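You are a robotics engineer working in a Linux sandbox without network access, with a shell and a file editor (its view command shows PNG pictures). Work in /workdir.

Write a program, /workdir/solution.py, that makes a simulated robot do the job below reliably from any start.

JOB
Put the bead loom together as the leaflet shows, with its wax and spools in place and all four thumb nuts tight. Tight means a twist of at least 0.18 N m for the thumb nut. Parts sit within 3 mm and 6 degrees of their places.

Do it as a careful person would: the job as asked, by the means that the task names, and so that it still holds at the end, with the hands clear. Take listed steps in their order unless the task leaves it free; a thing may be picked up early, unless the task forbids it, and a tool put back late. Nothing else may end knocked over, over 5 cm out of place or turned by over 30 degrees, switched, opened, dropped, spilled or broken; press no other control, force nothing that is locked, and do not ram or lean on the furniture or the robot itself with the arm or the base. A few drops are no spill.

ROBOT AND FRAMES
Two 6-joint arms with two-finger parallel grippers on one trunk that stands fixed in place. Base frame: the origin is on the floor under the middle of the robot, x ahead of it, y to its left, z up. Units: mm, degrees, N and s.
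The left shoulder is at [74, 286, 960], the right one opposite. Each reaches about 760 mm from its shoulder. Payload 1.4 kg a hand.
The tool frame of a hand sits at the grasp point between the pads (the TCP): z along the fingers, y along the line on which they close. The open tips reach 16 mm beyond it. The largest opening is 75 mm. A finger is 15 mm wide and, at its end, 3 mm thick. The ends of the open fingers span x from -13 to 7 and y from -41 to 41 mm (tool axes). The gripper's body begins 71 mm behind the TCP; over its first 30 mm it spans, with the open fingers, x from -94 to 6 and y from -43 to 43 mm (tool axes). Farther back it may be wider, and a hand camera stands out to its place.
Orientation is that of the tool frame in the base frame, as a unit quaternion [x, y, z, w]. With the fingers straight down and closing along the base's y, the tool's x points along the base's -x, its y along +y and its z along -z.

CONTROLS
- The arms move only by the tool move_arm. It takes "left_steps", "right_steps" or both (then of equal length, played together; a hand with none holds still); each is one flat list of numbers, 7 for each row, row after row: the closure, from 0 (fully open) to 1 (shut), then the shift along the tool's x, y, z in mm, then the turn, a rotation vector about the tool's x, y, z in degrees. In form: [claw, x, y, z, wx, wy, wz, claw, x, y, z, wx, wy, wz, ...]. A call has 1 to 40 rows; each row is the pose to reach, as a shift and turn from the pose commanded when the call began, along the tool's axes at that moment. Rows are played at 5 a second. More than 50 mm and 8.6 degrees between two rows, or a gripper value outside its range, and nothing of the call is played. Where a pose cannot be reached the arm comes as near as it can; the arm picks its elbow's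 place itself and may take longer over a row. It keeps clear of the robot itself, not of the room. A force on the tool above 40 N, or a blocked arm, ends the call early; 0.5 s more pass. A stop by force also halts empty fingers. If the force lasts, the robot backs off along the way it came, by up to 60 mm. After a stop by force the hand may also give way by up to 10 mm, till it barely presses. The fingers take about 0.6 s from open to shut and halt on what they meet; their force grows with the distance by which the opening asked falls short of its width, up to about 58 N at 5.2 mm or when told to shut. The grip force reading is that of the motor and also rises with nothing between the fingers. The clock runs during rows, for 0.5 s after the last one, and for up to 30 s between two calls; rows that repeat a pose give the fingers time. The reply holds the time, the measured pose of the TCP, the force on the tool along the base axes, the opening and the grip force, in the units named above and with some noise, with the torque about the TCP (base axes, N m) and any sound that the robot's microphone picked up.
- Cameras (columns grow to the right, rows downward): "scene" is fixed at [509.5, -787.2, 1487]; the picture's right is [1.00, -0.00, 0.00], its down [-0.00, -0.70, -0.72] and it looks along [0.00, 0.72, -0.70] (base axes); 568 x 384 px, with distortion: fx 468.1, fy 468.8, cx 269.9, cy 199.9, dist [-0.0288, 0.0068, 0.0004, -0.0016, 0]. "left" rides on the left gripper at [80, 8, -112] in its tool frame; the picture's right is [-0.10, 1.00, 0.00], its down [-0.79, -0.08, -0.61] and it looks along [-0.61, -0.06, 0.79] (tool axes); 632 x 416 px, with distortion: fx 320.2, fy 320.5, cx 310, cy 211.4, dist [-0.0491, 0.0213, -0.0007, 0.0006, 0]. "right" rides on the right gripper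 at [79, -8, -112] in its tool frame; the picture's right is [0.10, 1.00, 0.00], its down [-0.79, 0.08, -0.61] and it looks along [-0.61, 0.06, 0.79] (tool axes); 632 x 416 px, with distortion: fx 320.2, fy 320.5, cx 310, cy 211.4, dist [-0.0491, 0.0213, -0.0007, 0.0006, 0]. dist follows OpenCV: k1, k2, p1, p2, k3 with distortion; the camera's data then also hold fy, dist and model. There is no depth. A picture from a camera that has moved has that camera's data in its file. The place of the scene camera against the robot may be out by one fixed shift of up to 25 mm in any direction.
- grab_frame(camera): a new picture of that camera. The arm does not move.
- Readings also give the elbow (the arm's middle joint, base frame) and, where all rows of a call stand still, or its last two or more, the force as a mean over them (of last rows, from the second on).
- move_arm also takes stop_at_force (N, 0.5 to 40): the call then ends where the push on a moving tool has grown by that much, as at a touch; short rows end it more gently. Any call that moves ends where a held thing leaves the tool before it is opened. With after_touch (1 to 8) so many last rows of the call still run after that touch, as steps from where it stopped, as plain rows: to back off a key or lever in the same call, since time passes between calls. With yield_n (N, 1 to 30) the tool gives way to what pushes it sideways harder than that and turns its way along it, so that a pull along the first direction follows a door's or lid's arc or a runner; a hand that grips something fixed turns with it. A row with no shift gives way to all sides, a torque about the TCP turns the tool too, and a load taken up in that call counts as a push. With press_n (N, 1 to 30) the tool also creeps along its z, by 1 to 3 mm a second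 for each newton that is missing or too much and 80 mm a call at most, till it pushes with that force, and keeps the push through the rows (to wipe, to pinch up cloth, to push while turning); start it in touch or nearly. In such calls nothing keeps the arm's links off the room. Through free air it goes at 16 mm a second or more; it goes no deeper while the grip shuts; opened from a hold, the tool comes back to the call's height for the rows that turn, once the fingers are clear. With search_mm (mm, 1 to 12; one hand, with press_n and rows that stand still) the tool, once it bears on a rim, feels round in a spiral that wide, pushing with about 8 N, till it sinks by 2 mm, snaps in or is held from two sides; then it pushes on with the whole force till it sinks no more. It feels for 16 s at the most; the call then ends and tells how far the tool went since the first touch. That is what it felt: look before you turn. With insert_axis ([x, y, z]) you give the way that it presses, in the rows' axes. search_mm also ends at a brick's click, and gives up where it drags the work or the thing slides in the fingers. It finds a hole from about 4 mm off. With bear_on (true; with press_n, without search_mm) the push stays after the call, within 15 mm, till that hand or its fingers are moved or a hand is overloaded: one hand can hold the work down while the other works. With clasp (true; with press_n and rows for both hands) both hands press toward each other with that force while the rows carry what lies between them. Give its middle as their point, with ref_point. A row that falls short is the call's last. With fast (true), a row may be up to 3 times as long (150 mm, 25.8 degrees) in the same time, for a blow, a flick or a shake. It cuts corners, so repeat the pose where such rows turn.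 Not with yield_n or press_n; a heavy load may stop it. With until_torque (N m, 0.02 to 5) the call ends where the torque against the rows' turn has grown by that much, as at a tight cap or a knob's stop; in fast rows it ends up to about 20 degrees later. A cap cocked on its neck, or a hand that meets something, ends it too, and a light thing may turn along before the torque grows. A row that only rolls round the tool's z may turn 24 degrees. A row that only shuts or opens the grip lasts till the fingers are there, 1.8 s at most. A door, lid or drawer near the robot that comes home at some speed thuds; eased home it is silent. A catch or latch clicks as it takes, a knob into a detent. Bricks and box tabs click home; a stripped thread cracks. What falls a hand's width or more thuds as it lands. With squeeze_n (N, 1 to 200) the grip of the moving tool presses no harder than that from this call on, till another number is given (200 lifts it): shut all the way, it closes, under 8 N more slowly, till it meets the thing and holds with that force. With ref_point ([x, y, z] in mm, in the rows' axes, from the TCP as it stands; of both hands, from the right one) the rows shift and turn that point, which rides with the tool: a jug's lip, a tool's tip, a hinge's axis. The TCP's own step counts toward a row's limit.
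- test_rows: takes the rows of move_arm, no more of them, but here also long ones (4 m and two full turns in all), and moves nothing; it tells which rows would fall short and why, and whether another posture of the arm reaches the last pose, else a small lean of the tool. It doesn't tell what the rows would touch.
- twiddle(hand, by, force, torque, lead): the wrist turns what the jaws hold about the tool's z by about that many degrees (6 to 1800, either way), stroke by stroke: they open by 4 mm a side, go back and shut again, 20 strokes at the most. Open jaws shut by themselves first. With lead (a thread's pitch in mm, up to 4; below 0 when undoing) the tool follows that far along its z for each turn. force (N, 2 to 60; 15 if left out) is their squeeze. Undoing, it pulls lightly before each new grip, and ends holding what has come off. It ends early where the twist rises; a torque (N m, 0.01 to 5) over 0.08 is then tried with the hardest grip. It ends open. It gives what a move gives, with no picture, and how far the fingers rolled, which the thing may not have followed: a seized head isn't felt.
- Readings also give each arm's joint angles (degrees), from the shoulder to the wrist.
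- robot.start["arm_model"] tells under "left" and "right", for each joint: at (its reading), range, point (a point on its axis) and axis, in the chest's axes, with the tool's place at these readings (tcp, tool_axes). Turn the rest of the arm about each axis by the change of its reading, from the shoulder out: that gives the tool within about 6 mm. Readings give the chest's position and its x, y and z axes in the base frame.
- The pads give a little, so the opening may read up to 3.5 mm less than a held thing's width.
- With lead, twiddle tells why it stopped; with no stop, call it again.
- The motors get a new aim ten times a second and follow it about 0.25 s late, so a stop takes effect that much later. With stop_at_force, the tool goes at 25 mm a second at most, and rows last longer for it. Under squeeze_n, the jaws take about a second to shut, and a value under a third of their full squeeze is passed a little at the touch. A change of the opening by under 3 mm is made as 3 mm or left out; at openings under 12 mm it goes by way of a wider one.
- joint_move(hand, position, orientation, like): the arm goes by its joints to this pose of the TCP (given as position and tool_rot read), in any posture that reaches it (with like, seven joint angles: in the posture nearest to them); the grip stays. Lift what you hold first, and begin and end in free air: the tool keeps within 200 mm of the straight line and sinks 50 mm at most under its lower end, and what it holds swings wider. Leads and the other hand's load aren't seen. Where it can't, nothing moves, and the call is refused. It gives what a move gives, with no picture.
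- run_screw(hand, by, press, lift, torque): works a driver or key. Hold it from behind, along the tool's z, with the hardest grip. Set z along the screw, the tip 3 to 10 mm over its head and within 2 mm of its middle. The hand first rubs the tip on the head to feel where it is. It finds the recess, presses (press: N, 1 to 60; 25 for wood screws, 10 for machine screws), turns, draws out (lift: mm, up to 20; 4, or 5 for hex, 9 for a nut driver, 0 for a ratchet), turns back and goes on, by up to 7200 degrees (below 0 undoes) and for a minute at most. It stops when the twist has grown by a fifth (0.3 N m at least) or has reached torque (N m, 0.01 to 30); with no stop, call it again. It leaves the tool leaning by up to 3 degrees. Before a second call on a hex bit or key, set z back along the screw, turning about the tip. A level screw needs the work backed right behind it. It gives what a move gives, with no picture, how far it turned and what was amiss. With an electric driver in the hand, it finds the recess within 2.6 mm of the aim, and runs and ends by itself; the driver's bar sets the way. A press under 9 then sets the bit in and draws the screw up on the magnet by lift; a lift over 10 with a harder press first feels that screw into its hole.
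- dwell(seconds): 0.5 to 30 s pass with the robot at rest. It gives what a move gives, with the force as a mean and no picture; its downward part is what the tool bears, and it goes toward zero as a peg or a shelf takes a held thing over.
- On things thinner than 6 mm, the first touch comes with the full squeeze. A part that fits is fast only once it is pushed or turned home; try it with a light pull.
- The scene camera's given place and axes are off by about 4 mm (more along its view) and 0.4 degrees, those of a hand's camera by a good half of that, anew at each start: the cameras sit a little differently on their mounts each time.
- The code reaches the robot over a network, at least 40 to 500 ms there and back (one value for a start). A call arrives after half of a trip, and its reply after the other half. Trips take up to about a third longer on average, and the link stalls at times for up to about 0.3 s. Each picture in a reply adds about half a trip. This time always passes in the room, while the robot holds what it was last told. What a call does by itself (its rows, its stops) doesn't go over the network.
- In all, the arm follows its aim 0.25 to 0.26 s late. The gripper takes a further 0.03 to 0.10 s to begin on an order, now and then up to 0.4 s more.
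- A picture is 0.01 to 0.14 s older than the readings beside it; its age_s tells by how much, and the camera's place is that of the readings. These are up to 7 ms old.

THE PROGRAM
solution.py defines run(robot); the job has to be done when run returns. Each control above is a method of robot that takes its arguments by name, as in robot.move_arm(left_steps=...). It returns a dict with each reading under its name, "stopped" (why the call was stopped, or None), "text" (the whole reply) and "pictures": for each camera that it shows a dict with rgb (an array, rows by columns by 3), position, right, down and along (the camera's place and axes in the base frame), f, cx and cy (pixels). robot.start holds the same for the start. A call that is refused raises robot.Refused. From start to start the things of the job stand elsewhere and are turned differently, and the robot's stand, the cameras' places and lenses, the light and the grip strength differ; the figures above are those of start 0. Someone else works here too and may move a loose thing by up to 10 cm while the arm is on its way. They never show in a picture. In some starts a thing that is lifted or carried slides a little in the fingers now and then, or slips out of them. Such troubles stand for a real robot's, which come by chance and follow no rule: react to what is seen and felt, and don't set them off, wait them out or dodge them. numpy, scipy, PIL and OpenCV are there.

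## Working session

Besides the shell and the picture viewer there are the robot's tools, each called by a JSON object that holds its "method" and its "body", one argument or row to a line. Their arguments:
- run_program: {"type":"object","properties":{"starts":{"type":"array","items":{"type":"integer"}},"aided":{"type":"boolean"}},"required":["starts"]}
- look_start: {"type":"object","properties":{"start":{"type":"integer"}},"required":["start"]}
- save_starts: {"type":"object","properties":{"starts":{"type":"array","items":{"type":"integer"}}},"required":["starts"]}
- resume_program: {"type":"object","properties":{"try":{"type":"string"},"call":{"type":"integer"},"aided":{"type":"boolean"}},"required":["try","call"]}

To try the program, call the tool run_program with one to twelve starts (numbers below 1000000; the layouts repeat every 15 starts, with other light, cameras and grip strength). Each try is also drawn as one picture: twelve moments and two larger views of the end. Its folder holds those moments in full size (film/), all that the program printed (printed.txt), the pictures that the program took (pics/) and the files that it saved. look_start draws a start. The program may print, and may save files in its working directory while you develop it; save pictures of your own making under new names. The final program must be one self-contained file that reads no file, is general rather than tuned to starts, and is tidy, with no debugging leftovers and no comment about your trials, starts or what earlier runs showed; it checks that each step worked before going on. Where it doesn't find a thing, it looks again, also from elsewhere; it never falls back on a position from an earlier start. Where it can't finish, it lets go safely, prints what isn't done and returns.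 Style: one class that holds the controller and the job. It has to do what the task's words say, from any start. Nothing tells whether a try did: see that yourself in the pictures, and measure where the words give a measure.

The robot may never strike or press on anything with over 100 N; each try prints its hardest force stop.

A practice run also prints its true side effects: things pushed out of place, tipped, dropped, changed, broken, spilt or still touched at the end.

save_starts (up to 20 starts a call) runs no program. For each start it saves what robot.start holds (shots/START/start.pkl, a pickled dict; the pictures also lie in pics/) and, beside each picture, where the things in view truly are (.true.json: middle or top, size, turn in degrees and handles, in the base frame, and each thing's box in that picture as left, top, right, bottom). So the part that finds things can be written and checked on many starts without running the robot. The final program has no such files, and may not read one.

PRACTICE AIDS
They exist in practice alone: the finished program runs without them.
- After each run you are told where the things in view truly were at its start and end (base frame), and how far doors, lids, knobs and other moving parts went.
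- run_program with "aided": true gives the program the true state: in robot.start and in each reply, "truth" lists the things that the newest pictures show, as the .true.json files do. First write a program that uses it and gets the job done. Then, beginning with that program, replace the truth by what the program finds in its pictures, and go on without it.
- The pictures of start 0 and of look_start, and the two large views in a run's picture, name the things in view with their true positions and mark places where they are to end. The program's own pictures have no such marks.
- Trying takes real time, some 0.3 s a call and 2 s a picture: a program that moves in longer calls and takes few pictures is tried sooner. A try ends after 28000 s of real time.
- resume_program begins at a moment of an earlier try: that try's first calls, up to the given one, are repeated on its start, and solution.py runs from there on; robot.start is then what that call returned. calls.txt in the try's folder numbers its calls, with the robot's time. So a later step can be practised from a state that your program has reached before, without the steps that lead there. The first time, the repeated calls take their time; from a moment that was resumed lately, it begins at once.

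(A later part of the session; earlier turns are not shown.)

{"method": "run_program", "body": {
  "starts": [78,79,80,81,82,83,84,85,86,87,88,90],
  "aided": true
}}

```text
start 78: the program ran to its end; ended at 1555 s after 917 calls; force stops 0; side effects: none; picture: runs/055_start78/film.png
truly, at the start (base frame, mm): loom bed middle [462.0, 23.0, 784.0], turned 132.0 degrees; thread wax middle [494.0, -273.0, 750.0], turned -11.0 degrees; warp spool middle [313.0, -128.0, 760.0], turned 122.0 degrees; loom side middle [444.0, 218.0, 763.0], turned 144.0 degrees; warp roller middle [207.0, 233.0, 763.0], turned -57.0 degrees; comb bar middle [593.0, -210.0, 749.0], turned -35.0 degrees; warp spool middle [720.0, -207.0, 760.0], turned 71.0 degrees; loom side middle [660.0, -16.0, 763.0], turned -44.0 degrees; warp roller middle [240.0, 183.0, 763.0], turned -57.0 degrees; comb bar middle [651.0, -415.0, 749.0], turned -120.0 degrees; thumb nut middle [293.0, 16.0, 748.0], turned 124.0 degrees; thumb nut middle [287.0, -76.0, 748.0], turned 44.0 degrees; thumb nut middle [337.0, -21.0, 748.0], turned 59.0 degrees; thumb nut middle [373.0, -59.0, 748.0], turned 96.0 degrees; roller rest middle [223.0, 209.0, 753.0], turned -57.0 degrees
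truly, at the end (base frame, mm): loom bed middle [463.0, 25.0, 784.0], turned 131.0 degrees; thread wax middle [462.0, 24.0, 768.0], turned 25.0 degrees; warp spool middle [430.0, 61.0, 778.0], turned 146.0 degrees; loom side middle [426.0, -9.0, 781.0], turned 131.0 degrees; warp roller middle [541.0, -66.0, 789.0], turned -49.0 degrees; comb bar middle [410.0, 85.0, 813.0], turned -48.0 degrees; warp spool middle [495.0, -12.0, 778.0], turned 70.0 degrees; loom side middle [501.0, 57.0, 781.0], turned -49.0 degrees; warp roller middle [386.0, 113.0, 789.0], turned -48.0 degrees; comb bar middle [515.0, -36.0, 813.0], turned -48.0 degrees; thumb nut middle [478.0, -68.0, 824.0], turned -152.0 degrees; thumb nut middle [447.0, 118.0, 824.0], turned 23.0 degrees; thumb nut middle [553.0, -2.0, 824.0], turned 27.0 degrees; roller rest middle [223.0, 209.0, 753.0], turned -57.0 degrees; sealed bead pot middle [169.0, 820.0, 779.0], turned -45.0 degrees
[215 409s]   NOTE looked again side 4 0.72
[888] move_arm stopped in row 7 (left hand): the held thing left the tool; the commanded pose is now the measured one ['stopped in row 7 (left hand): 
The loom is assembled.
real time 2437 cpu 207

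start 79: the program ran to its end; ended at 1786 s after 940 calls; force stops 0; side effects: none; picture: runs/055_start79/film.png
truly, at the start (base frame, mm): loom bed middle [404.0, -9.0, 784.0], turned 128.0 degrees; thread wax middle [570.0, -300.0, 750.0], turned 127.0 degrees; warp spool middle [615.0, -386.0, 760.0], turned -62.0 degrees; loom side middle [410.0, 271.0, 763.0], turned 125.0 degrees; warp roller middle [242.0, 235.0, 763.0], turned -37.0 degrees; comb bar middle [614.0, -227.0, 749.0], turned -153.0 degrees; warp spool middle [520.0, -247.0, 760.0], turned -127.0 degrees; loom side middle [664.0, -8.0, 763.0], turned -48.0 degrees; warp roller middle [290.0, 199.0, 763.0], turned -37.0 degrees; comb bar middle [657.0, -134.0, 749.0], turned 49.0 degrees; thumb nut middle [406.0, -214.0, 748.0], turned -85.0 degrees; thumb nut middle [292.0, -82.0, 748.0], turned -37.0 degrees; thumb nut middle [508.0, 108.0, 748.0], turned 175.0 degrees; thumb nut middle [679.0, -303.0, 748.0], turned -132.0 degrees; roller rest middle [265.0, 217.0, 753.0], turned -37.0 degrees; leaflet middle [721.0, 211.0, 873.0], turned -45.0 degrees
truly, at the end (base frame, mm): loom bed middle [407.0, -8.0, 784.0], turned 129.0 degrees; thread wax middle [406.0, -8.0, 768.0], turned 175.0 degrees; warp spool middle [376.0, 30.0, 778.0], turned -5.0 degrees; loom side middle [368.0, -39.0, 781.0], turned 129.0 degrees; warp roller middle [333.0, 83.0, 789.0], turned -52.0 degrees; comb bar middle [456.0, -71.0, 813.0], turned -51.0 degrees; warp spool middle [437.0, -46.0, 778.0], turned 84.0 degrees; loom side middle [446.0, 23.0, 781.0], turned -51.0 degrees; warp roller middle [481.0, -100.0, 789.0], turned -51.0 degrees; comb bar middle [357.0, 55.0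, 813.0], turned 129.0 degrees; thumb nut middle [318.0, 24.0, 824.0], turned 83.0 degrees; thumb nut middle [417.0, -101.0, 824.0], turned 161.0 degrees; thumb nut middle [396.0, 86.0, 824.0], turned -40.0 degrees; thumb nut middle [496.0, -39.0, 824.0], turned -53.0 degrees; sealed bead pot middle [353.0, 651.0, 779.0], turned -45.0 degrees; sealed bead pot middle [424.0, 594.0, 779.0], turned -45.0 degrees
[60 126s]   LOWER FAILED
[71 145s]   LOWER FAILED
[84 167s]   LOWER FAILED
[181 354s]   NOTE looked again side 4 0.76
[398] move_arm stopped in row 7 (left hand): the held thing left the tool; the commanded pose is now the measured one ['stopped in row 7 (left hand): 
[548] move_arm stopped in row 7 (right hand): the held thing left the tool; the commanded pose is now the measured one ['stopped in row 7 (right hand)
[694 1298s]   LOWER FAILED
[705 1316s]   LOWER FAILED
[716 1334s]   LOWER FAILED
[742 1377s]   NOTE looked again nut 6 0.24
Setback: the nut doesn't sit in its place.
The loom is assembled.
real time 2595 cpu 216

start 80: the program ran to its end; ended at 1256 s after 728 calls; force stops 0; side effects: none; picture: runs/055_start80/film.png
truly, at the start (base frame, mm): loom bed middle [470.0, -133.0, 784.0], turned -102.0 degrees; thread wax middle [609.0, -461.0, 750.0], turned -80.0 degrees; warp spool middle [348.0, -485.0, 760.0], turned 162.0 degrees; loom side middle [617.0, -28.0, 763.0], turned -87.0 degrees; warp roller middle [469.0, 175.0, 763.0], turned -87.0 degrees; comb bar middle [401.0, -360.0, 749.0], turned 109.0 degrees; warp spool middle [534.0, -549.0, 760.0], turned 95.0 degrees; loom side middle [655.0, -377.0, 763.0], turned 16.0 degrees; warp roller middle [472.0, 115.0, 763.0], turned -87.0 degrees; comb bar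 middle [425.0, -574.0, 749.0], turned -85.0 degrees; thumb nut middle [299.0, -40.0, 748.0], turned 18.0 degrees; thumb nut middle [308.0, -311.0, 748.0], turned -92.0 degrees; thumb nut middle [328.0, -423.0, 748.0], turned 82.0 degrees; thumb nut middle [316.0, -134.0, 748.0], turned 73.0 degrees; roller rest middle [470.0, 146.0, 753.0], turned -87.0 degrees
truly, at the end (base frame, mm): loom bed middle [467.0, -134.0, 784.0], turned -102.0 degrees; thread wax middle [467.0, -135.0, 768.0], turned -38.0 degrees; warp spool middle [458.0, -183.0, 778.0], turned -145.0 degrees; loom side middle [418.0, -125.0, 781.0], turned -102.0 degrees; warp roller middle [492.0, -19.0, 789.0], turned -102.0 degrees; comb bar middle [451.0, -213.0, 813.0], turned 78.0 degrees; warp spool middle [477.0, -86.0, 778.0], turned 149.0 degrees; loom side middle [517.0, -145.0, 781.0], turned 78.0 degrees; warp roller middle [444.0, -250.0, 789.0], turned -102.0 degrees; comb bar middle [485.0, -55.0, 813.0], turned -102.0 degrees; thumb nut middle [533.0, -66.0, 824.0], turned -64.0 degrees; thumb nut middle [500.0, -223.0, 824.0], turned 33.0 degrees; thumb nut middle [402.0, -203.0, 824.0], turned -107.0 degrees; thumb nut middle [435.0, -46.0, 824.0], turned 66.0 degrees; roller rest middle [470.0, 142.0, 753.0], turned -87.0 degrees
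The loom is assembled.
real time 1896 cpu 154

start 81: the program ran to its end; ended at 1354 s after 760 calls; force stops 0; side effects: none; picture: runs/055_start81/film.png
truly, at the start (base frame, mm): loom bed middle [465.0, 147.0, 784.0], turned 90.0 degrees; thread wax middle [299.0, 181.0, 750.0], turned -136.0 degrees; warp spool middle [443.0, -202.0, 760.0], turned -39.0 degrees; loom side middle [633.0, 282.0, 763.0], turned -104.0 degrees; warp roller middle [477.0, 470.0, 763.0], turned -89.0 degrees; comb bar middle [450.0, -86.0, 749.0], turned -47.0 degrees; warp spool middle [336.0, -8.0, 760.0], turned -2.0 degrees; loom side middle [631.0, -14.0, 763.0], turned -94.0 degrees; warp roller middle [478.0, 410.0, 763.0], turned -89.0 degrees; comb bar middle [545.0, -173.0, 749.0], turned -16.0 degrees; thumb nut middle [264.0, -12.0, 748.0], turned 54.0 degrees; thumb nut middle [305.0, -77.0, 748.0], turned 151.0 degrees; thumb nut middle [299.0, 275.0, 748.0], turned 69.0 degrees; thumb nut middle [412.0, -276.0, 748.0], turned -105.0 degrees; roller rest middle [478.0, 441.0, 753.0], turned -89.0 degrees
truly, at the end (base frame, mm): loom bed middle [464.0, 148.0, 784.0], turned 90.0 degrees; thread wax middle [464.0, 147.0, 768.0], turned 3.0 degrees; warp spool middle [464.0, 98.0, 778.0], turned 1.0 degrees; loom side middle [515.0, 147.0, 781.0], turned 90.0 degrees; comb bar middle [466.0, 227.0, 813.0], turned -90.0 degrees; warp spool middle [465.0, 197.0, 778.0], turned -142.0 degrees; loom side middle [415.0, 148.0, 781.0], turned -91.0 degrees; warp roller middle [466.0, 265.0, 789.0], turned -90.0 degrees; thumb nut middle [515.0, 227.0, 824.0], turned 7.0 degrees; thumb nut middle [415.0, 228.0, 824.0], turned -7.0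 degrees; roller rest middle [477.0, 439.0, 753.0], turned -89.0 degrees
The loom is assembled.
real time 2039 cpu 169

start 82: the program ran to its end; ended at 1231 s after 762 calls; force stops 0; side effects: none; picture: runs/055_start82/film.png
truly, at the start (base frame, mm): loom bed middle [454.0, 33.0, 784.0], turned 100.0 degrees; thread wax middle [411.0, -185.0, 750.0], turned 174.0 degrees; warp spool middle [314.0, -256.0, 760.0], turned -179.0 degrees; loom side middle [642.0, 334.0, 763.0], turned -90.0 degrees; warp roller middle [387.0, 318.0, 763.0], turned -95.0 degrees; comb bar middle [564.0, -342.0, 749.0], turned -87.0 degrees; warp spool middle [317.0, -130.0, 760.0], turned 138.0 degrees; loom side middle [598.0, -15.0, 763.0], turned 84.0 degrees; warp roller middle [382.0, 258.0, 763.0], turned -95.0 degrees; comb bar middle [612.0, -242.0, 749.0], turned 50.0 degrees; thumb nut middle [320.0, 88.0, 748.0], turned 180.0 degrees; thumb nut middle [540.0, 326.0, 748.0], turned -146.0 degrees; thumb nut middle [390.0, -248.0, 748.0], turned -107.0 degrees; thumb nut middle [661.0, -105.0, 748.0], turned 55.0 degrees; roller rest middle [385.0, 288.0, 753.0], turned -95.0 degrees
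truly, at the end (base frame, mm): loom bed middle [455.0, 33.0, 784.0], turned 100.0 degrees; thread wax middle [454.0, 32.0, 768.0], turned -157.0 degrees; warp spool middle [464.0, -16.0, 778.0], turned -90.0 degrees; loom side middle [504.0, 41.0, 781.0], turned 100.0 degrees; warp roller middle [476.0, -83.0, 789.0], turned -80.0 degrees; comb bar middle [469.0, -46.0, 813.0], turned -80.0 degrees; warp spool middle [446.0, 81.0, 778.0], turned -26.0 degrees; loom side middle [406.0, 24.0, 781.0], turned 100.0 degrees; warp roller middle [435.0, 149.0, 789.0], turned -80.0 degrees; comb bar middle [440.0, 111.0, 813.0], turned 100.0 degrees; thumb nut middle [391.0, 103.0, 824.0], turned 145.0 degrees; thumb nut middle [490.0, 120.0, 824.0], turned 166.0 degrees; thumb nut middle [419.0, -55.0, 824.0], turned 76.0 degrees; thumb nut middle [518.0, -37.0, 824.0], turned 44.0 degrees; roller rest middle [385.0, 288.0, 753.0], turned -95.0 degrees
The loom is assembled.
real time 1998 cpu 149

start 83: the program ran to its end; ended at 1171 s after 698 calls; force stops 0; side effects: none; picture: runs/055_start83/film.png
truly, at the start (base frame, mm): loom bed middle [460.0, 140.0, 784.0], turned -90.0 degrees; thread wax middle [377.0, -82.0, 750.0], turned -137.0 degrees; warp spool middle [301.0, -130.0, 760.0], turned 90.0 degrees; loom side middle [653.0, 302.0, 763.0], turned -98.0 degrees; warp roller middle [424.0, 475.0, 763.0], turned -87.0 degrees; comb bar middle [501.0, -77.0, 749.0], turned 90.0 degrees; warp spool middle [403.0, -272.0, 760.0], turned -92.0 degrees; loom side middle [648.0, -28.0, 763.0], turned -77.0 degrees; warp roller middle [427.0, 415.0, 763.0], turned -87.0 degrees; comb bar middle [500.0, -163.0, 749.0], turned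 -109.0 degrees; thumb nut middle [537.0, 344.0, 748.0], turned 90.0 degrees; thumb nut middle [353.0, 169.0, 748.0], turned -51.0 degrees; thumb nut middle [313.0, -2.0, 748.0], turned -114.0 degrees; thumb nut middle [350.0, 53.0, 748.0], turned -33.0 degrees; roller rest middle [426.0, 445.0, 753.0], turned -87.0 degrees
truly, at the end (base frame, mm): loom bed middle [459.0, 140.0, 784.0], turned -90.0 degrees; thread wax middle [459.0, 141.0, 768.0], turned -106.0 degrees; warp spool middle [459.0, 190.0, 778.0], turned -48.0 degrees; loom side middle [409.0, 141.0, 781.0], turned 90.0 degrees; warp roller middle [458.0, 23.0, 789.0], turned -90.0 degrees; comb bar middle [460.0, 220.0, 813.0], turned 90.0 degrees; warp spool middle [459.0, 91.0, 778.0], turned -111.0 degrees; loom side middle [510.0, 140.0, 781.0], turned -90.0 degrees; warp roller middle [460.0, 259.0, 789.0], turned -91.0 degrees; comb bar middle [459.0, 61.0, 813.0], turned -90.0 degrees; thumb nut middle [409.0, 60.0, 824.0], turned 31.0 degrees; thumb nut middle [509.0, 220.0, 824.0], turned 134.0 degrees; thumb nut middle [409.0, 220.0, 824.0], turned -131.0 degrees; thumb nut middle [509.0, 60.0, 824.0], turned -55.0 degrees; roller rest middle [426.0, 443.0, 753.0], turned -87.0 degrees
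[208 360s]   LOWER FAILED
The loom is assembled.
real time 1831 cpu 145

start 84: the program ran to its end; ended at 1883 s after 989 calls; force stops 0; side effects: none; picture: runs/055_start84/film.png
truly, at the start (base frame, mm): loom bed middle [397.0, 186.0, 784.0], turned -93.0 degrees; thread wax middle [264.0, -126.0, 750.0], turned 19.0 degrees; warp spool middle [283.0, 192.0, 760.0], turned -179.0 degrees; loom side middle [576.0, 355.0, 763.0], turned -79.0 degrees; warp roller middle [341.0, 501.0, 763.0], turned -72.0 degrees; comb bar middle [514.0, -153.0, 749.0], turned -12.0 degrees; warp spool middle [439.0, -8.0, 760.0], turned 177.0 degrees; loom side middle [589.0, -3.0, 763.0], turned -79.0 degrees; warp roller middle [360.0, 444.0, 763.0], turned -72.0 degrees; comb bar middle [444.0, -254.0, 749.0], turned -92.0 degrees; thumb nut middle [575.0, 173.0, 748.0], turned -129.0 degrees; thumb nut middle [275.0, 124.0, 748.0], turned -49.0 degrees; thumb nut middle [330.0, -91.0, 748.0], turned -174.0 degrees; thumb nut middle [316.0, -25.0, 748.0], turned -126.0 degrees; roller rest middle [350.0, 473.0, 753.0], turned -72.0 degrees; leaflet middle [759.0, 278.0, 873.0], turned -87.0 degrees
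truly, at the end (base frame, mm): loom bed middle [397.0, 186.0, 784.0], turned -93.0 degrees; warp spool middle [394.0, 137.0, 778.0], turned -55.0 degrees; loom side middle [348.0, 189.0, 781.0], turned 87.0 degrees; warp roller middle [391.0, 69.0, 789.0], turned -94.0 degrees; warp spool middle [400.0, 234.0, 778.0], turned 13.0 degrees; loom side middle [447.0, 183.0, 781.0], turned -93.0 degrees; warp roller middle [404.0, 303.0, 789.0], turned -94.0 degrees; comb bar middle [393.0, 107.0, 813.0], turned -93.0 degrees; thumb nut middle [442.0, 103.0, 824.0], turned 162.0 degrees; thumb nut middle [343.0, 109.0, 824.0], turned -10.0 degrees; roller rest middle [350.0, 471.0, 753.0], turned -72.0 degrees
[79 147s]   LOWER FAILED
[90 164s]   LOWER FAILED
[101 180s]   LOWER FAILED
[283] move_arm stopped in row 4 (left hand): the held thing left the tool; the commanded pose is now the measured one ['stopped in row 4 (left hand): 
[329 674s]   LOWER FAILED
[456] move_arm stopped in row 3 (left hand): the held thing left the tool; the commanded pose is now the measured one ['stopped in row 3 (left hand): 
[576] move_arm stopped in row 5 (left hand): the held thing left the tool; the commanded pose is now the measured one ['stopped in row 5 (left hand): 
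Setback: the arm was stopped.
Setback: a nut doesn't come tight.
The loom is assembled.
real time 2691 cpu 365

start 85: the program ran to its end; ended at 1259 s after 749 calls; force stops 0; side effects: none; picture: runs/055_start85/film.png
truly, at the start (base frame, mm): loom bed middle [423.0, 48.0, 784.0], turned -46.0 degrees; thread wax middle [468.0, -243.0, 750.0], turned 130.0 degrees; warp spool middle [483.0, -170.0, 760.0], turned 139.0 degrees; loom side middle [373.0, 300.0, 763.0], turned -60.0 degrees; warp roller middle [206.0, 214.0, 763.0], turned -52.0 degrees; comb bar middle [638.0, -69.0, 749.0], turned 27.0 degrees; warp spool middle [530.0, -261.0, 760.0], turned -78.0 degrees; loom side middle [620.0, 71.0, 763.0], turned 139.0 degrees; warp roller middle [243.0, 167.0, 763.0], turned -52.0 degrees; comb bar middle [599.0, -356.0, 749.0], turned -77.0 degrees; thumb nut middle [388.0, -68.0, 748.0], turned 41.0 degrees; thumb nut middle [264.0, -7.0, 748.0], turned 65.0 degrees; thumb nut middle [316.0, -100.0, 748.0], turned 18.0 degrees; thumb nut middle [582.0, -155.0, 748.0], turned 14.0 degrees; roller rest middle [224.0, 191.0, 753.0], turned -52.0 degrees; leaflet middle [680.0, 266.0, 873.0], turned -40.0 degrees
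truly, at the end (base frame, mm): loom bed middle [423.0, 49.0, 784.0], turned -47.0 degrees; thread wax middle [423.0, 49.0, 768.0], turned 167.0 degrees; warp spool middle [457.0, 13.0, 778.0], turned 177.0 degrees; loom side middle [387.0, 15.0, 781.0], turned -47.0 degrees; warp roller middle [504.0, -37.0, 789.0], turned -46.0 degrees; comb bar middle [369.0, 107.0, 813.0], turned 133.0 degrees; warp spool middle [389.0, 85.0, 778.0], turned -41.0 degrees; loom side middle [460.0, 84.0, 781.0], turned 133.0 degrees; warp roller middle [343.0, 135.0, 789.0], turned -47.0 degrees; comb bar middle [478.0, -9.0, 813.0], turned -47.0 degrees; thumb nut middle [332.0, 73.0, 824.0], turned 37.0 degrees; thumb nut middle [405.0, 142.0, 824.0], turned -7.0 degrees; thumb nut middle [441.0, -44.0, 824.0], turned 14.0 degrees; thumb nut middle [514.0, 25.0, 824.0], turned -2.0 degrees; sealed bead pot middle [389.0, 629.0, 779.0], turned -45.0 degrees; sealed bead pot middle [318.0, 686.0, 779.0], turned -45.0 degrees
The loom is assembled.
real time 1983 cpu 198

start 86: the program ran to its end; ended at 1198 s after 718 calls; force stops 0; side effects: none; picture: runs/055_start86/film.png
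truly, at the start (base frame, mm): loom bed middle [410.0, -10.0, 784.0], turned -90.0 degrees; thread wax middle [255.0, -15.0, 750.0], turned -139.0 degrees; warp spool middle [359.0, -344.0, 760.0], turned 79.0 degrees; loom side middle [579.0, 248.0, 763.0], turned 59.0 degrees; warp roller middle [330.0, 322.0, 763.0], turned -81.0 degrees; comb bar middle [357.0, -438.0, 749.0], turned -139.0 degrees; warp spool middle [246.0, -249.0, 760.0], turned 147.0 degrees; loom side middle [527.0, -259.0, 763.0], turned -97.0 degrees; warp roller middle [339.0, 263.0, 763.0], turned -81.0 degrees; comb bar middle [624.0, -253.0, 749.0], turned -164.0 degrees; thumb nut middle [267.0, -141.0, 748.0], turned -174.0 degrees; thumb nut middle [250.0, -194.0, 748.0], turned 87.0 degrees; thumb nut middle [429.0, -208.0, 748.0], turned 37.0 degrees; thumb nut middle [345.0, -235.0, 748.0], turned 144.0 degrees; roller rest middle [334.0, 293.0, 753.0], turned -81.0 degrees
truly, at the end (base frame, mm): loom bed middle [409.0, -9.0, 784.0], turned -90.0 degrees; thread wax middle [409.0, -10.0, 768.0], turned -1.0 degrees; warp spool middle [410.0, -59.0, 778.0], turned 144.0 degrees; loom side middle [360.0, -10.0, 781.0], turned -90.0 degrees; warp roller middle [410.0, 109.0, 789.0], turned -90.0 degrees; comb bar middle [410.0, -90.0, 813.0], turned -90.0 degrees; warp spool middle [410.0, 39.0, 778.0], turned -15.0 degrees; loom side middle [460.0, -9.0, 781.0], turned -89.0 degrees; warp roller middle [411.0, -127.0, 789.0], turned -90.0 degrees; comb bar middle [409.0, 71.0, 813.0], turned -90.0 degrees; thumb nut middle [459.0, 71.0, 824.0], turned -149.0 degrees; thumb nut middle [359.0, 70.0, 824.0], turned -91.0 degrees; thumb nut middle [360.0, -90.0, 824.0],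 turned -173.0 degrees; roller rest middle [334.0, 293.0, 753.0], turned -81.0 degrees
[58 109s]   LOWER FAILED
The loom is assembled.
real time 1869 cpu 159

start 87: the program ran to its end; ended at 1432 s after 868 calls; force stops 0; side effects: none; picture: runs/055_start87/film.png
truly, at the start (base frame, mm): loom bed middle [452.0, 73.0, 784.0], turned -91.0 degrees; thread wax middle [318.0, 72.0, 750.0], turned -132.0 degrees; warp spool middle [377.0, -181.0, 760.0], turned 79.0 degrees; loom side middle [632.0, 291.0, 763.0], turned 83.0 degrees; warp roller middle [479.0, 357.0, 763.0], turned -92.0 degrees; comb bar middle [409.0, -380.0, 749.0], turned 98.0 degrees; warp spool middle [308.0, -261.0, 760.0], turned -69.0 degrees; loom side middle [597.0, -27.0, 763.0], turned -101.0 degrees; warp roller middle [477.0, 297.0, 763.0], turned -92.0 degrees; comb bar middle [498.0, -235.0, 749.0], turned -128.0 degrees; thumb nut middle [295.0, -145.0, 748.0], turned 24.0 degrees; thumb nut middle [573.0, 161.0, 748.0], turned -103.0 degrees; thumb nut middle [335.0, 143.0, 748.0], turned -112.0 degrees; thumb nut middle [380.0, -267.0, 748.0], turned -118.0 degrees; roller rest middle [478.0, 328.0, 753.0], turned -92.0 degrees
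truly, at the end (base frame, mm): loom bed middle [450.0, 73.0, 784.0], turned -92.0 degrees; thread wax middle [450.0, 73.0, 768.0], turned -135.0 degrees; warp spool middle [452.0, 122.0, 778.0], turned 118.0 degrees; loom side middle [400.0, 75.0, 781.0], turned 88.0 degrees; loom side middle [500.0, 71.0, 781.0], turned -92.0 degrees; warp roller middle [455.0, 190.0, 789.0], turned -92.0 degrees; comb bar middle [454.0, 154.0, 813.0], turned -92.0 degrees; thumb nut middle [503.0, 151.0, 824.0], turned -138.0 degrees; thumb nut middle [403.0, 155.0, 824.0], turned 33.0 degrees; roller rest middle [477.0, 326.0, 753.0], turned -92.0 degrees
Setback: the wax isn't where it was.
[115 212s]   LOWER FAILED
[126 227s]   LOWER FAILED
[138 243s]   LOWER FAILED
Setback: a nut doesn't come tight.
The loom is assembled.
real time 2286 cpu 187

start 88: the program ran to its end; ended at 1170 s after 727 calls; force stops 0; side effects: none; picture: runs/055_start88/film.png
truly, at the start (base frame, mm): loom bed middle [360.0, -210.0, 784.0], turned -90.0 degrees; thread wax middle [258.0, -475.0, 750.0], turned 11.0 degrees; warp spool middle [385.0, -558.0, 760.0], turned -30.0 degrees; loom side middle [537.0, -26.0, 763.0], turned 91.0 degrees; warp roller middle [298.0, 121.0, 763.0], turned -100.0 degrees; comb bar middle [397.0, -447.0, 749.0], turned 64.0 degrees; warp spool middle [255.0, -571.0, 760.0], turned 71.0 degrees; loom side middle [520.0, -321.0, 763.0], turned -94.0 degrees; warp roller middle [287.0, 62.0, 763.0], turned -100.0 degrees; comb bar middle [485.0, -563.0, 749.0], turned 177.0 degrees; thumb nut middle [241.0, -224.0, 748.0], turned -4.0 degrees; thumb nut middle [209.0, -410.0, 748.0], turned 148.0 degrees; thumb nut middle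 [217.0, -278.0, 748.0], turned 119.0 degrees; thumb nut middle [241.0, -148.0, 748.0], turned -104.0 degrees; roller rest middle [293.0, 93.0, 753.0], turned -100.0 degrees
truly, at the end (base frame, mm): loom bed middle [360.0, -210.0, 784.0], turned -90.0 degrees; thread wax middle [360.0, -210.0, 768.0], turned 152.0 degrees; warp spool middle [360.0, -161.0, 778.0], turned -130.0 degrees; loom side middle [410.0, -211.0, 781.0], turned 90.0 degrees; warp roller middle [360.0, -92.0, 789.0], turned -90.0 degrees; comb bar middle [361.0, -290.0, 813.0], turned 91.0 degrees; warp spool middle [360.0, -259.0, 778.0], turned -80.0 degrees; loom side middle [310.0, -211.0, 781.0], turned 90.0 degrees; warp roller middle [361.0, -328.0, 789.0], turned -90.0 degrees; comb bar middle [361.0, -130.0, 813.0], turned -90.0 degrees; thumb nut middle [410.0, -290.0, 824.0], turned -83.0 degrees; thumb nut middle [410.0, -130.0, 824.0], turned -95.0 degrees; thumb nut middle [310.0, -290.0, 824.0], turned -38.0 degrees; thumb nut middle [310.0, -130.0, 824.0], turned 155.0 degrees; roller rest middle [292.0, 89.0, 753.0], turned -101.0 degrees
Setback: the nut isn't in the hand.
The loom is assembled.
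real time 1884 cpu 140

start 90: the program ran to its end; ended at 1435 s after 857 calls; force stops 0; side effects: none; picture: runs/055_start90/film.png
truly, at the start (base frame, mm): loom bed middle [443.0, -31.0, 784.0], turned -47.0 degrees; thread wax middle [547.0, -338.0, 750.0], turned -150.0 degrees; warp spool middle [621.0, -196.0, 760.0], turned -11.0 degrees; loom side middle [507.0, 104.0, 763.0], turned 126.0 degrees; warp roller middle [222.0, 193.0, 763.0], turned -70.0 degrees; comb bar middle [729.0, -364.0, 749.0], turned -179.0 degrees; warp spool middle [603.0, -286.0, 760.0], turned -105.0 degrees; loom side middle [540.0, 189.0, 763.0], turned -46.0 degrees; warp roller middle [243.0, 136.0, 763.0], turned -70.0 degrees; comb bar middle [671.0, -89.0, 749.0], turned -132.0 degrees; thumb nut middle [299.0, -42.0, 748.0], turned -47.0 degrees; thumb nut middle [310.0, -118.0, 748.0], turned 111.0 degrees; thumb nut middle [448.0, -235.0, 748.0], turned 70.0 degrees; thumb nut middle [760.0, -183.0, 748.0], turned -40.0 degrees; roller rest middle [232.0, 165.0, 753.0], turned -70.0 degrees
truly, at the end (base frame, mm): loom bed middle [442.0, -31.0, 784.0], turned -48.0 degrees; thread wax middle [442.0, -30.0, 768.0], turned -115.0 degrees; warp spool middle [475.0, -68.0, 778.0], turned 13.0 degrees; loom side middle [405.0, -65.0, 781.0], turned 132.0 degrees; warp roller middle [364.0, 56.0, 789.0], turned -48.0 degrees; comb bar middle [389.0, 29.0, 813.0], turned -48.0 degrees; warp spool middle [410.0, 5.0, 778.0], turned -69.0 degrees; loom side middle [480.0, 2.0, 781.0], turned -48.0 degrees; warp roller middle [522.0, -118.0, 789.0], turned -48.0 degrees; comb bar middle [497.0, -90.0, 813.0], turned -48.0 degrees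; thumb nut middle [425.0, 62.0, 824.0], turned 95.0 degrees; thumb nut middle [459.0, -124.0, 824.0], turned 98.0 degrees; thumb nut middle [533.0, -56.0, 824.0], turned 49.0 degrees; thumb nut middle [351.0, -5.0, 824.0], turned 25.0 degrees; sealed bead pot middle [389.0, 615.0, 779.0], turned -45.0 degrees; sealed bead pot middle [460.0, 559.0, 779.0], turned -45.0 degrees
[171 287s]   NOTE looked again side 4 0.75
Setback: the comb isn't where it was.
[265 480s]   LOWER FAILED
[315] move_arm stopped in row 8 (right hand): the held thing left the tool; the commanded pose is now the measured one ['stopped in row 8 (right hand)
[467] move_arm stopped in row 7 (right hand): the held thing left the tool; the commanded pose is now the measured one ['stopped in row 7 (right hand)
The loom is assembled.
real time 2283 cpu 206
```

```bash
cd /workdir && for r in runs/055*/; do echo -n "$r "; grep -o "tightened [0-9.]* .*PAST SEAT [-0-9.None]*" $r/trace.txt | sed -E 's/tightened ([0-9]*)\.0 .*, (8[0-9][0-9]).0\].*PAST SEAT /\1,\2,/' | tr '\n' ' '; echo; done; grep -B22 "doesn't come tight" runs/055_start87/trace.txt | grep -v reached | cut -c1-210; grep -A16 "doesn't come tight" runs/055_start87/trace.txt | grep -v reached | cut -c1-210
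```

```text
runs/055_start78/ 2232,824,27.0 2356,824,31.0 2460,824,48.0 2360,824,31.0 
runs/055_start79/ 2348,824,35.0 2456,824,34.0 2220,824,29.0 2232,824,29.0 
runs/055_start80/ 2252,824,26.0 2224,824,25.0 2240,824,27.0 2248,824,25.0 
runs/055_start81/ 2240,824,29.0 2264,824,28.0 2232,824,29.0 2232,824,29.0 
runs/055_start82/ 2456,824,37.0 2244,824,26.0 2316,824,27.0 2244,824,28.0 
runs/055_start83/ 2236,824,26.0 2236,824,28.0 2236,824,41.0 2240,824,29.0 
runs/055_start84/ 2236,824,29.0 2220,824,28.0 2252,824,44.0 2524,824,42.0 2636,824,2.0 
runs/055_start85/ 2340,824,30.0 2232,824,31.0 2228,824,26.0 2264,824,42.0 
runs/055_start86/ 2284,824,26.0 2236,824,26.0 2240,824,27.0 2252,824,27.0 
runs/055_start87/ 2500,824,35.0 2664,824,11.0 2228,824,27.0 2240,824,27.0 2240,824,26.0 
runs/055_start88/ 2308,824,33.0 2244,824,26.0 2236,824,31.0 2456,824,44.0 
runs/055_start90/ 2336,824,36.0 2236,824,29.0 2280,824,39.0 2292,824,32.0 
      [426] move_arm stopped in row 2 (right hand): the torque grew by the amount asked; the commanded pose is now the measured one ['stopped in row 2 (right hand): the torque grew by the amount asked; the comm
[426 741s]     stroke right rows 15 run free False T [0.11, -0.03, -0.1] F [0.5, 2.0, 1.4] w 25.6 z 816.2 2228.0 ([401.0, -7.0, 824.0], 60.0, 0) [([452.0, 72.0, 784.0], -91.0, 0)]
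[431 747s]     stroke right rows 7 LAST free True T [-0.17, 0.05, 0.18] F [4.6, 6.6, 0.2] w 25.3 z 816.2 2228.0 ([401.0, -7.0, 824.0], 59.0, 0) [([452.0, 72.0, 784.0], -91.0, 0)]
      [436] move_arm stopped in row 2 (right hand): the torque grew by the amount asked; the commanded pose is now the measured one ['stopped in row 2 (right hand): the torque grew by the amount asked; the comm
[436 753s]     stroke right rows 15 run free False T [0.25, -0.08, 0.01] F [2.2, 2.8, 0.4] w 25.6 z 816.2 2280.0 ([401.0, -7.0, 824.0], 59.0, 0) [([452.0, 72.0, 784.0], -91.0, 0)]
[441 759s]     stroke right rows 7 LAST free True T [-0.05, 0.24, 0.17] F [-0.5, 1.2, -0.1] w 25.3 z 816.2 2280.0 ([401.0, -7.0, 824.0], 58.0, 0) [([452.0, 72.0, 784.0], -91.0, 0)]
      [446] move_arm stopped in row 2 (right hand): the torque grew by the amount asked; the commanded pose is now the measured one ['stopped in row 2 (right hand): the torque grew by the amount asked; the comm
[446 765s]     stroke right rows 15 run free False T [0.22, -0.03, 0.03] F [2.4, 2.0, 1.3] w 25.6 z 816.1 2336.0 ([401.0, -7.0, 824.0], 58.0, 0) [([452.0, 73.0, 784.0], -91.0, 0)]
[451 771s]     stroke right rows 7 LAST free True T [-0.05, 0.11, 0.12] F [-3.8, -6.3, 0.3] w 25.3 z 816.2 2336.0 ([401.0, -7.0, 824.0], 58.0, 0) [([452.0, 73.0, 784.0], -91.0, 0)]
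[456 778s]     stroke right rows 7 LAST free True T [0.18, -0.01, 0.19] F [-9.9, -10.3, -0.5] w 25.3 z 816.2 2392.0 ([401.0, -7.0, 824.0], 57.0, 0) [([452.0, 73.0, 784.0], -91.0, 0)]
      [461] move_arm stopped in row 2 (right hand): the torque grew by the amount asked; the commanded pose is now the measured one ['stopped in row 2 (right hand): the torque grew by the amount asked; the comm
[461 784s]     stroke right rows 15 run free False T [0.19, -0.09, -0.08] F [4.2, 4.9, 1.6] w 25.3 z 816.2 2448.0 ([401.0, -7.0, 824.0], 57.0, 0) [([452.0, 73.0, 784.0], -91.0, 0)]
[466 790s]     stroke right rows 7 LAST free True T [-0.21, 0.33, 0.22] F [-3.8, -3.0, 0.7] w 25.6 z 816.2 2448.0 ([401.0, -7.0, 824.0], 56.0, 0) [([452.0, 73.0, 784.0], -91.0, 0)]
[468 791s]   tightened 2500.0 ([401.0, -7.0, 824.0], 56.0, 0) PAST SEAT 35.0 bed [([452.0, 73.0, 784.0], -91.0, 0)]
Setback: a nut doesn't come tight.
Setback: a nut doesn't come tight.
[469 795s] CHECKPOINT nut
[469 795s] TIGHTEN ([401.0, -7.0, 824.0], 56.0, 0)
      [477] move_arm stopped in row 2 (right hand): the torque grew by the amount asked; the commanded pose is now the measured one ['stopped in row 2 (right hand): the torque grew by the amount asked; the comm
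[477 804s]     stroke right rows 15 run free False T [-0.03, 0.16, 0.02] F [6.1, 7.7, 0.6] w 25.3 z 815.9 2500.0 ([401.0, -7.0, 824.0], 56.0, 0) [([452.0, 73.0, 784.0], -91.0, 0)]
[482 811s]     stroke right rows 7 LAST free True T [-0.06, 0.01, 0.18] F [-0.2, -0.9, -0.6] w 25.3 z 816.1 2500.0 ([401.0, -7.0, 824.0], 55.0, 0) [([452.0, 73.0, 784.0], -91.0, 0)]
      [487] move_arm stopped in row 2 (right hand): the torque grew by the amount asked; the commanded pose is now the measured one ['stopped in row 2 (right hand): the torque grew by the amount asked; the comm
[487 816s]     stroke right rows 15 run free False T [0.26, -0.15, -0.08] F [4.5, 4.5, 1.0] w 25.3 z 816.1 2556.0 ([401.0, -7.0, 824.0], 50.0, 0) [([452.0, 73.0, 784.0], -91.0, 0)]
[492 823s]     stroke right rows 7 LAST free True T [0.02, 0.03, 0.21] F [6.2, 4.0, 0.1] w 25.0 z 816.0 2556.0 ([399.0, -6.0, 824.0], 48.0, 0) [([451.0, 73.0, 784.0], -91.0, 0)]
      [497] move_arm stopped in row 3 (right hand): the torque grew by the amount asked; the commanded pose is now the measured one ['stopped in row 3 (right hand): the torque grew by the amount asked; the comm
[497 828s]     stroke right rows 15 run free False T [0.09, -0.17, -0.12] F [3.6, 5.1, 0.0] w 25.3 z 815.9 2608.0 ([399.0, -6.0, 824.0], 46.0, 0) [([451.0, 73.0, 784.0], -91.0, 0)]
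```

```bash
cd /workdir && grep -B30 -A14 "doesn't come tight" runs/055_start84/trace.txt | grep -v "reached\|move_arm" | cut -c1-180; grep -B6 -A8 "the arm was stopped" runs/055_start84/trace.txt | cut -c1-260; grep -h -A1 "left the tool" runs/055*/trace.txt | cut -c1-200
```

```text
[901 1764s]     stroke left rows 15 run free True T [-0.28, -0.06, 0.06] F [-4.5, 2.7, 0.6] w 25.9 z 816.6 1888.0 ([444.0, 104.0, 825.0], -118.0, 0) [([398.0, 186.0, 784.0], -93.0,
[907 1773s]     stroke left rows 15 run free False T [-0.08, -0.13, -0.11] F [6.5, -1.9, 1.7] w 25.2 z 816.0 2124.0 ([444.0, 104.0, 824.0], -168.0, 0) [([398.0, 186.0, 784.0], -93.
[912 1780s]     stroke left rows 7 LAST free True T [-0.05, -0.06, 0.15] F [-12.0, 5.4, -0.3] w 25.5 z 815.9 2188.0 ([444.0, 104.0, 824.0], 169.0, 0) [([398.0, 186.0, 784.0], -93.0
[918 1788s]     stroke left rows 15 run free False T [0.02, -0.2, -0.01] F [5.0, -3.3, 0.8] w 25.5 z 816.0 2244.0 ([444.0, 104.0, 824.0], 168.0, 0) [([398.0, 186.0, 784.0], -93.0, 
[923 1794s]     stroke left rows 7 LAST free True T [0.04, 0.03, 0.13] F [-7.6, 2.9, 0.0] w 25.3 z 816.1 2244.0 ([443.0, 103.0, 824.0], 168.0, 0) [([397.0, 186.0, 784.0], -93.0, 0)
[928 1800s]     stroke left rows 15 run free False T [0.0, -0.33, -0.07] F [5.6, -2.0, -0.1] w 25.3 z 816.1 2300.0 ([443.0, 103.0, 824.0], 167.0, 0) [([397.0, 186.0, 784.0], -93.0,
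[933 1807s]     stroke left rows 7 LAST free True T [0.11, 0.23, 0.13] F [11.7, -2.6, -0.3] w 25.3 z 816.0 2300.0 ([443.0, 103.0, 824.0], 167.0, 0) [([397.0, 186.0, 784.0], -93.0, 
[938 1813s]     stroke left rows 15 run free False T [0.08, -0.25, -0.04] F [2.8, -1.8, 0.6] w 25.3 z 816.1 2356.0 ([443.0, 103.0, 824.0], 165.0, 0) [([397.0, 186.0, 784.0], -93.0,
[943 1819s]     stroke left rows 7 LAST free True T [0.26, 0.15, 0.17] F [-7.6, 2.5, -0.4] w 25.6 z 816.0 2356.0 ([443.0, 103.0, 824.0], 165.0, 0) [([397.0, 186.0, 784.0], -93.0, 0
[948 1826s]     stroke left rows 7 LAST free True T [0.19, 0.09, 0.19] F [-7.6, 2.9, 0.6] w 25.6 z 816.0 2412.0 ([443.0, 103.0, 824.0], 164.0, 0) [([397.0, 186.0, 784.0], -93.0, 0)
[953 1832s]     stroke left rows 15 run free False T [0.04, -0.28, -0.09] F [2.3, -2.1, -0.4] w 25.3 z 816.1 2468.0 ([443.0, 103.0, 824.0], 164.0, 0) [([397.0, 186.0, 784.0], -93.0
[958 1839s]     stroke left rows 7 LAST free True T [0.1, 0.16, 0.24] F [1.4, -0.9, -0.1] w 25.6 z 816.0 2472.0 ([443.0, 103.0, 824.0], 164.0, 0) [([397.0, 186.0, 784.0], -93.0, 0)
[960 1841s]   tightened 2524.0 ([443.0, 103.0, 824.0], 164.0, 0) PAST SEAT 42.0 bed [([397.0, 186.0, 784.0], -93.0, 0)]
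Setback: a nut doesn't come tight.
[961 1844s] CHECKPOINT nut
[961 1844s] TIGHTEN ([443.0, 103.0, 824.0], 164.0, 0)
[969 1854s]     stroke left rows 15 run free False T [0.12, -0.29, 0.02] F [2.1, -0.5, 0.1] w 25.3 z 816.0 2524.0 ([443.0, 103.0, 824.0], 164.0, 0) [([397.0, 186.0, 784.0], -93.0, 
[974 1861s]     stroke left rows 7 LAST free True T [0.17, 0.21, 0.25] F [11.5, -3.2, -0.6] w 25.6 z 815.9 2528.0 ([443.0, 103.0, 824.0], 163.0, 0) [([397.0, 186.0, 784.0], -93.0, 
[979 1867s]     stroke left rows 15 run free False T [0.09, -0.27, -0.12] F [5.9, -2.2, 0.9] w 25.3 z 815.7 2580.0 ([443.0, 103.0, 824.0], 163.0, 0) [([397.0, 186.0, 784.0], -93.0,
[984 1874s]     stroke left rows 7 LAST free True T [0.26, 0.19, 0.29] F [3.9, -1.4, -0.1] w 25.8 z 815.6 2584.0 ([442.0, 103.0, 824.0], 162.0, 0) [([397.0, 186.0, 784.0], -93.0, 0
[987 1876s]   tightened 2636.0 ([442.0, 103.0, 824.0], 162.0, 0) PAST SEAT 2.0 bed [([397.0, 186.0, 784.0], -93.0, 0)]
[987 1876s] CHECKPOINT nut
[272 514s] CHECKPOINT comb
[272 514s] TAKE comb left cost 6.3 lean 50 grip [-25.   0.  18.] askew [-15.   0.] at [ 514. -154.  740.] -> seat [-80.   0.] true ([514.0, -153.0, 749.0], -12.0, 0)
[279 532s]   reached in 2 com65 err [0.  0.6 0.8] elbow 51
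[282 536s]     load 0.72/82  in hand [ 0.9  0.1  1.8  0.6 -0.1 -0.2] rel [ 134.3 -412.8  -30. ] a84.1 bed None ([514.0, -151.0, 783.0], 3.0, 1)
[282 536s]   taken, width 21.0 ([514.0, -151.0, 783.0], 3.0, 1)
      [283] move_arm stopped in row 4 (left hand): the held thing left the tool; the commanded pose is now the measured one ['stopped in row 4 (left hand): the held thing left the tool; the commanded pose is now the measured one']
Setback: the arm was stopped on its way.
[286 545s]       settled in 2 F [12.4, -7.4, 0.4]
[286 545s] CHECKPOINT comb
[286 545s] SEARCH comb [([600.0, -138.0, 749.0], -2.0, 0), ([395.0, 107.0, 813.0], -93.0, 0)]
      find comb 5s (90, '', [[-0.0, 1.0, -0.0, 593.0], [-1.0, -0.0, 0.0, -139.0], [0.0, 0.0, 1.0, 751.0], [0.0, 0.0, 0.0, 1.0]], 'tilt 0', 'd 338 s 0.51 q 0.87', False)
      find comb 6s (0, '', [[0.0, -1.0, -0.0, 599.0], [1.0, 0.0, 0.0, -140.0], [-0.0, -0.0, 1.0, 746.0], [0.0, 0.0, 0.0, 1.0]], 'tilt 0', 'd 267 s 0.77 q 1.70', True)
[291 560s]   searched [(0, [599.0, -137.0, 740.0], 88, None)] [([600.0, -138.0, 749.0], -2.0, 0)]
[291 560s] CHECKPOINT comb
[291 560s] DRAG right cost 5.2 lean 32 at [ 599. -137.  740.] -> [ 484. -132.] joints [ 23.  63.  67.  21. 103. -68.] true ([600.0, -138.0, 749.0], -2.0, 0)
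--
[445 868s] CHECKPOINT nut
[445 868s] TAKE nut left cost 1.1 lean 8 grip [-4.  0. 22.] askew  at [272. 126. 740.] -> seat [-80. -50.] true ([275.0, 124.0, 748.0], -49.0, 0)
[452 885s]   reached in 2 bed62 nut69 err [-1.1  0.3  0. ] elbow 133
[455 889s]     load 0.72/97  in hand [ 0.2 -0.1  0.8 -0.2  1.3  0. ] rel [148.5 -73.6 -40.6] a2.0 bed 0.59 ([272.0, 126.0, 791.0], -51.0, 1)
[455 889s]   taken, width 25.6 ([272.0, 126.0, 791.0], -51.0, 1)
      [456] move_arm stopped in row 3 (left hand): the held thing left the tool; the commanded pose is now the measured one ['stopped in row 3 (left hand): the held thing left the tool; the commanded pose is now the measured one']
Setback: the arm was stopped on its way.
[458 896s] CHECKPOINT nut
[458 896s] SEARCH nut [([575.0, 173.0, 748.0], -129.0, 0), ([262.0, 113.0, 754.0], -77.0, 90), ([330.0, -91.0, 748.0], -174.0, 0), ([452.0, 264.0, 824.0], -115.0, 0)]
      find nut 3s (90, '', [[-1.0, 0.0, -0.0, 257.0], [-0.0, -1.0, -0.0, 115.0], [-0.0, -0.0, 1.0, 753.0], [0.0, 0.0, 0.0, 1.0]], 'tilt 0', 'd 311 s 0.58 q 1.34', True)
      find nut 3s (90, '', [[1.0, -0.0, 0.0, 257.0], [0.0, 1.0, 0.0, 114.0], [-0.0, -0.0, 1.0, 753.0], [0.0, 0.0, 0.0, 1.0]], 'tilt 0', 'd 220 s 0.47 q 1.32', False)
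      find nut 2s (90, '', [[-1.0, 0.0, 0.0, 257.0], [-0.0, -1.0, 0.0, 115.0], [0.0, 0.0, 1.0, 754.0], [0.0, 0.0, 0.0, 1.0]], 'tilt 0', 'd 224 s 0.58 q 1.32', True)
[464 908s]   searched [(0, [574.0, 178.0, 740.0], 0, np.float64(0.64)), (0, [329.0, -89.0, 740.0], 0, None), (90, [257.0, 115.0, 740.0], -165, None)] [([575.0, 173.0, 748.0], -129.0, 0), ([262.0, 113.0, 754.0], -77.0, 90), ([330.0, -91.0, 748.0], -174.0, 0), (
[464 908s] CHECKPOINT nut
[464 908s] TAKE nut90 right cost 11.7 lean 8 grip [-4.  0. 24.] askew [0. 0.] at [257. 115. 740.] -> SPOT  true ([262.0, 113.0, 754.0], -77.0, 90)
--
[566 1183s]   searched [(0, [574.0, 177.0, 740.0], 0, None), (0, [329.0, -89.0, 740.0], 0, None), (0, [408.0, -60.0, 740.0], 0, None)] [([575.0, 173.0, 748.0], -129.0, 0), ([408.0, -62.0, 748.0], 109.0, 0), ([330.0, -91.0, 748.0], -174.0, 0), ([452.0, 264.0, 8
[566 1183s] CHECKPOINT nut
[566 1183s] TAKE nut left cost 1.3 lean 0 grip [-3.  0. 22.] askew  at [408. -60. 740.] -> seat [-80. -50.] true ([408.0, -62.0, 748.0], 109.0, 0)
[571 1199s]       settled in 2 F [-0.7, 0.4, -0.3]
[574 1202s]   reached in 2 bed55 res81 nut73 nut67 err [-0.7  1.4 -1.5] elbow 63
      [576] move_arm stopped in row 5 (left hand): the held thing left the tool; the commanded pose is now the measured one ['stopped in row 5 (left hand): the held thing left the tool; the commanded pose is now the measured one']
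Setback: the arm was stopped.
[579 1214s]       settled in 2 F [-2.7, 2.5, -0.6]
[579 1214s] CHECKPOINT nut
[579 1214s] SEARCH nut [([575.0, 173.0, 748.0], -129.0, 0), ([397.0, -58.0, 750.0], 93.0, 47), ([330.0, -91.0, 748.0], -174.0, 0), ([452.0, 264.0, 824.0], -115.0, 0)]
      find nut 2s (50, '', [[-1.0, -0.0, 0.0, 394.0], [0.0, -1.0, -0.0, -56.0], [0.0, -0.0, 1.0, 753.0], [0.0, 0.0, 0.0, 1.0]], 'tilt 0', 'd 309 s 0.73 q 1.73', True)
      find nut 2s (50, '', [[-1.0, -0.0, 0.0, 393.0], [0.0, -1.0, -0.0, -56.0], [0.0, -0.0, 1.0, 753.0], [0.0, 0.0, 0.0, 1.0]], 'tilt 0', 'd 219 s 0.66 q 1.66', True)
[584 1226s]   searched [(0, [574.0, 177.0, 740.0], 0, None), (0, [329.0, -90.0, 740.0], 0, np.float64(0.7)), (50, [393.0, -56.0, 740.0], 167, None)] [([575.0, 173.0, 748.0], -129.0, 0), ([397.0, -58.0, 750.0], 93.0, 47), ([330.0, -91.0, 748.0], -174.0, 0), ([4
[584 1226s] CHECKPOINT nut
[584 1226s] TAKE nut50 right cost 0.7 lean 14 grip [ 5. -0. 24.] askew [-0.  0.] at [393. -56. 740.] -> SPOT  true ([397.0, -58.0, 750.0], 93.0, 47)
      [888] move_arm stopped in row 7 (left hand): the held thing left the tool; the commanded pose is now the measured one ['stopped in row 7 (left hand): the held thing left the tool; the commanded 
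[888 1513s]     stroke left rows 7 LAST free False T [0.0, -0.02, 0.1] F [-4.5, 1.7, 2.0] w 0.0 z 817.4 2244.0 ([553.0, -2.0, 824.0], 28.0, 0) [([463.0, 24.0, 784.0], 131.0, 0)]
--
      [398] move_arm stopped in row 7 (left hand): the held thing left the tool; the commanded pose is now the measured one ['stopped in row 7 (left hand): the held thing left the tool; the commanded 
[398 764s]     stroke left rows 7 LAST free False T [0.0, 0.11, 0.02] F [0.8, -0.9, 0.8] w 0.0 z 816.2 2292.0 ([316.0, 23.0, 824.0], 83.0, 0) [([405.0, -9.0, 784.0], 128.0, 0)]
--
      [548] move_arm stopped in row 7 (right hand): the held thing left the tool; the commanded pose is now the measured one ['stopped in row 7 (right hand): the held thing left the tool; the commande
[548 1030s]     stroke right rows 7 LAST free False T [-0.06, -0.02, -0.01] F [2.0, 1.1, -0.5] w 0.0 z 816.3 2400.0 ([417.0, -102.0, 824.0], 161.0, 0) [([406.0, -8.0, 784.0], 129.0, 0)]
--
      [283] move_arm stopped in row 4 (left hand): the held thing left the tool; the commanded pose is now the measured one ['stopped in row 4 (left hand): the held thing left the tool; the commanded 
Setback: the arm was stopped on its way.
--
      [456] move_arm stopped in row 3 (left hand): the held thing left the tool; the commanded pose is now the measured one ['stopped in row 3 (left hand): the held thing left the tool; the commanded 
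Setback: the arm was stopped on its way.
--
      [576] move_arm stopped in row 5 (left hand): the held thing left the tool; the commanded pose is now the measured one ['stopped in row 5 (left hand): the held thing left the tool; the commanded 
Setback: the arm was stopped.
--
      [315] move_arm stopped in row 8 (right hand): the held thing left the tool; the commanded pose is now the measured one ['stopped in row 8 (right hand): the held thing left the tool; the commande
Setback: the arm was stopped on its way.
--
      [467] move_arm stopped in row 7 (right hand): the held thing left the tool; the commanded pose is now the measured one ['stopped in row 7 (right hand): the held thing left the tool; the commande
[467 814s]     stroke right rows 7 LAST free False T [-0.03, -0.05, 0.02] F [0.4, 0.7, 0.8] w 0.0 z 816.3 2280.0 ([352.0, -5.0, 824.0], 26.0, 0) [([443.0, -30.0, 784.0], -47.0, 0)]
```

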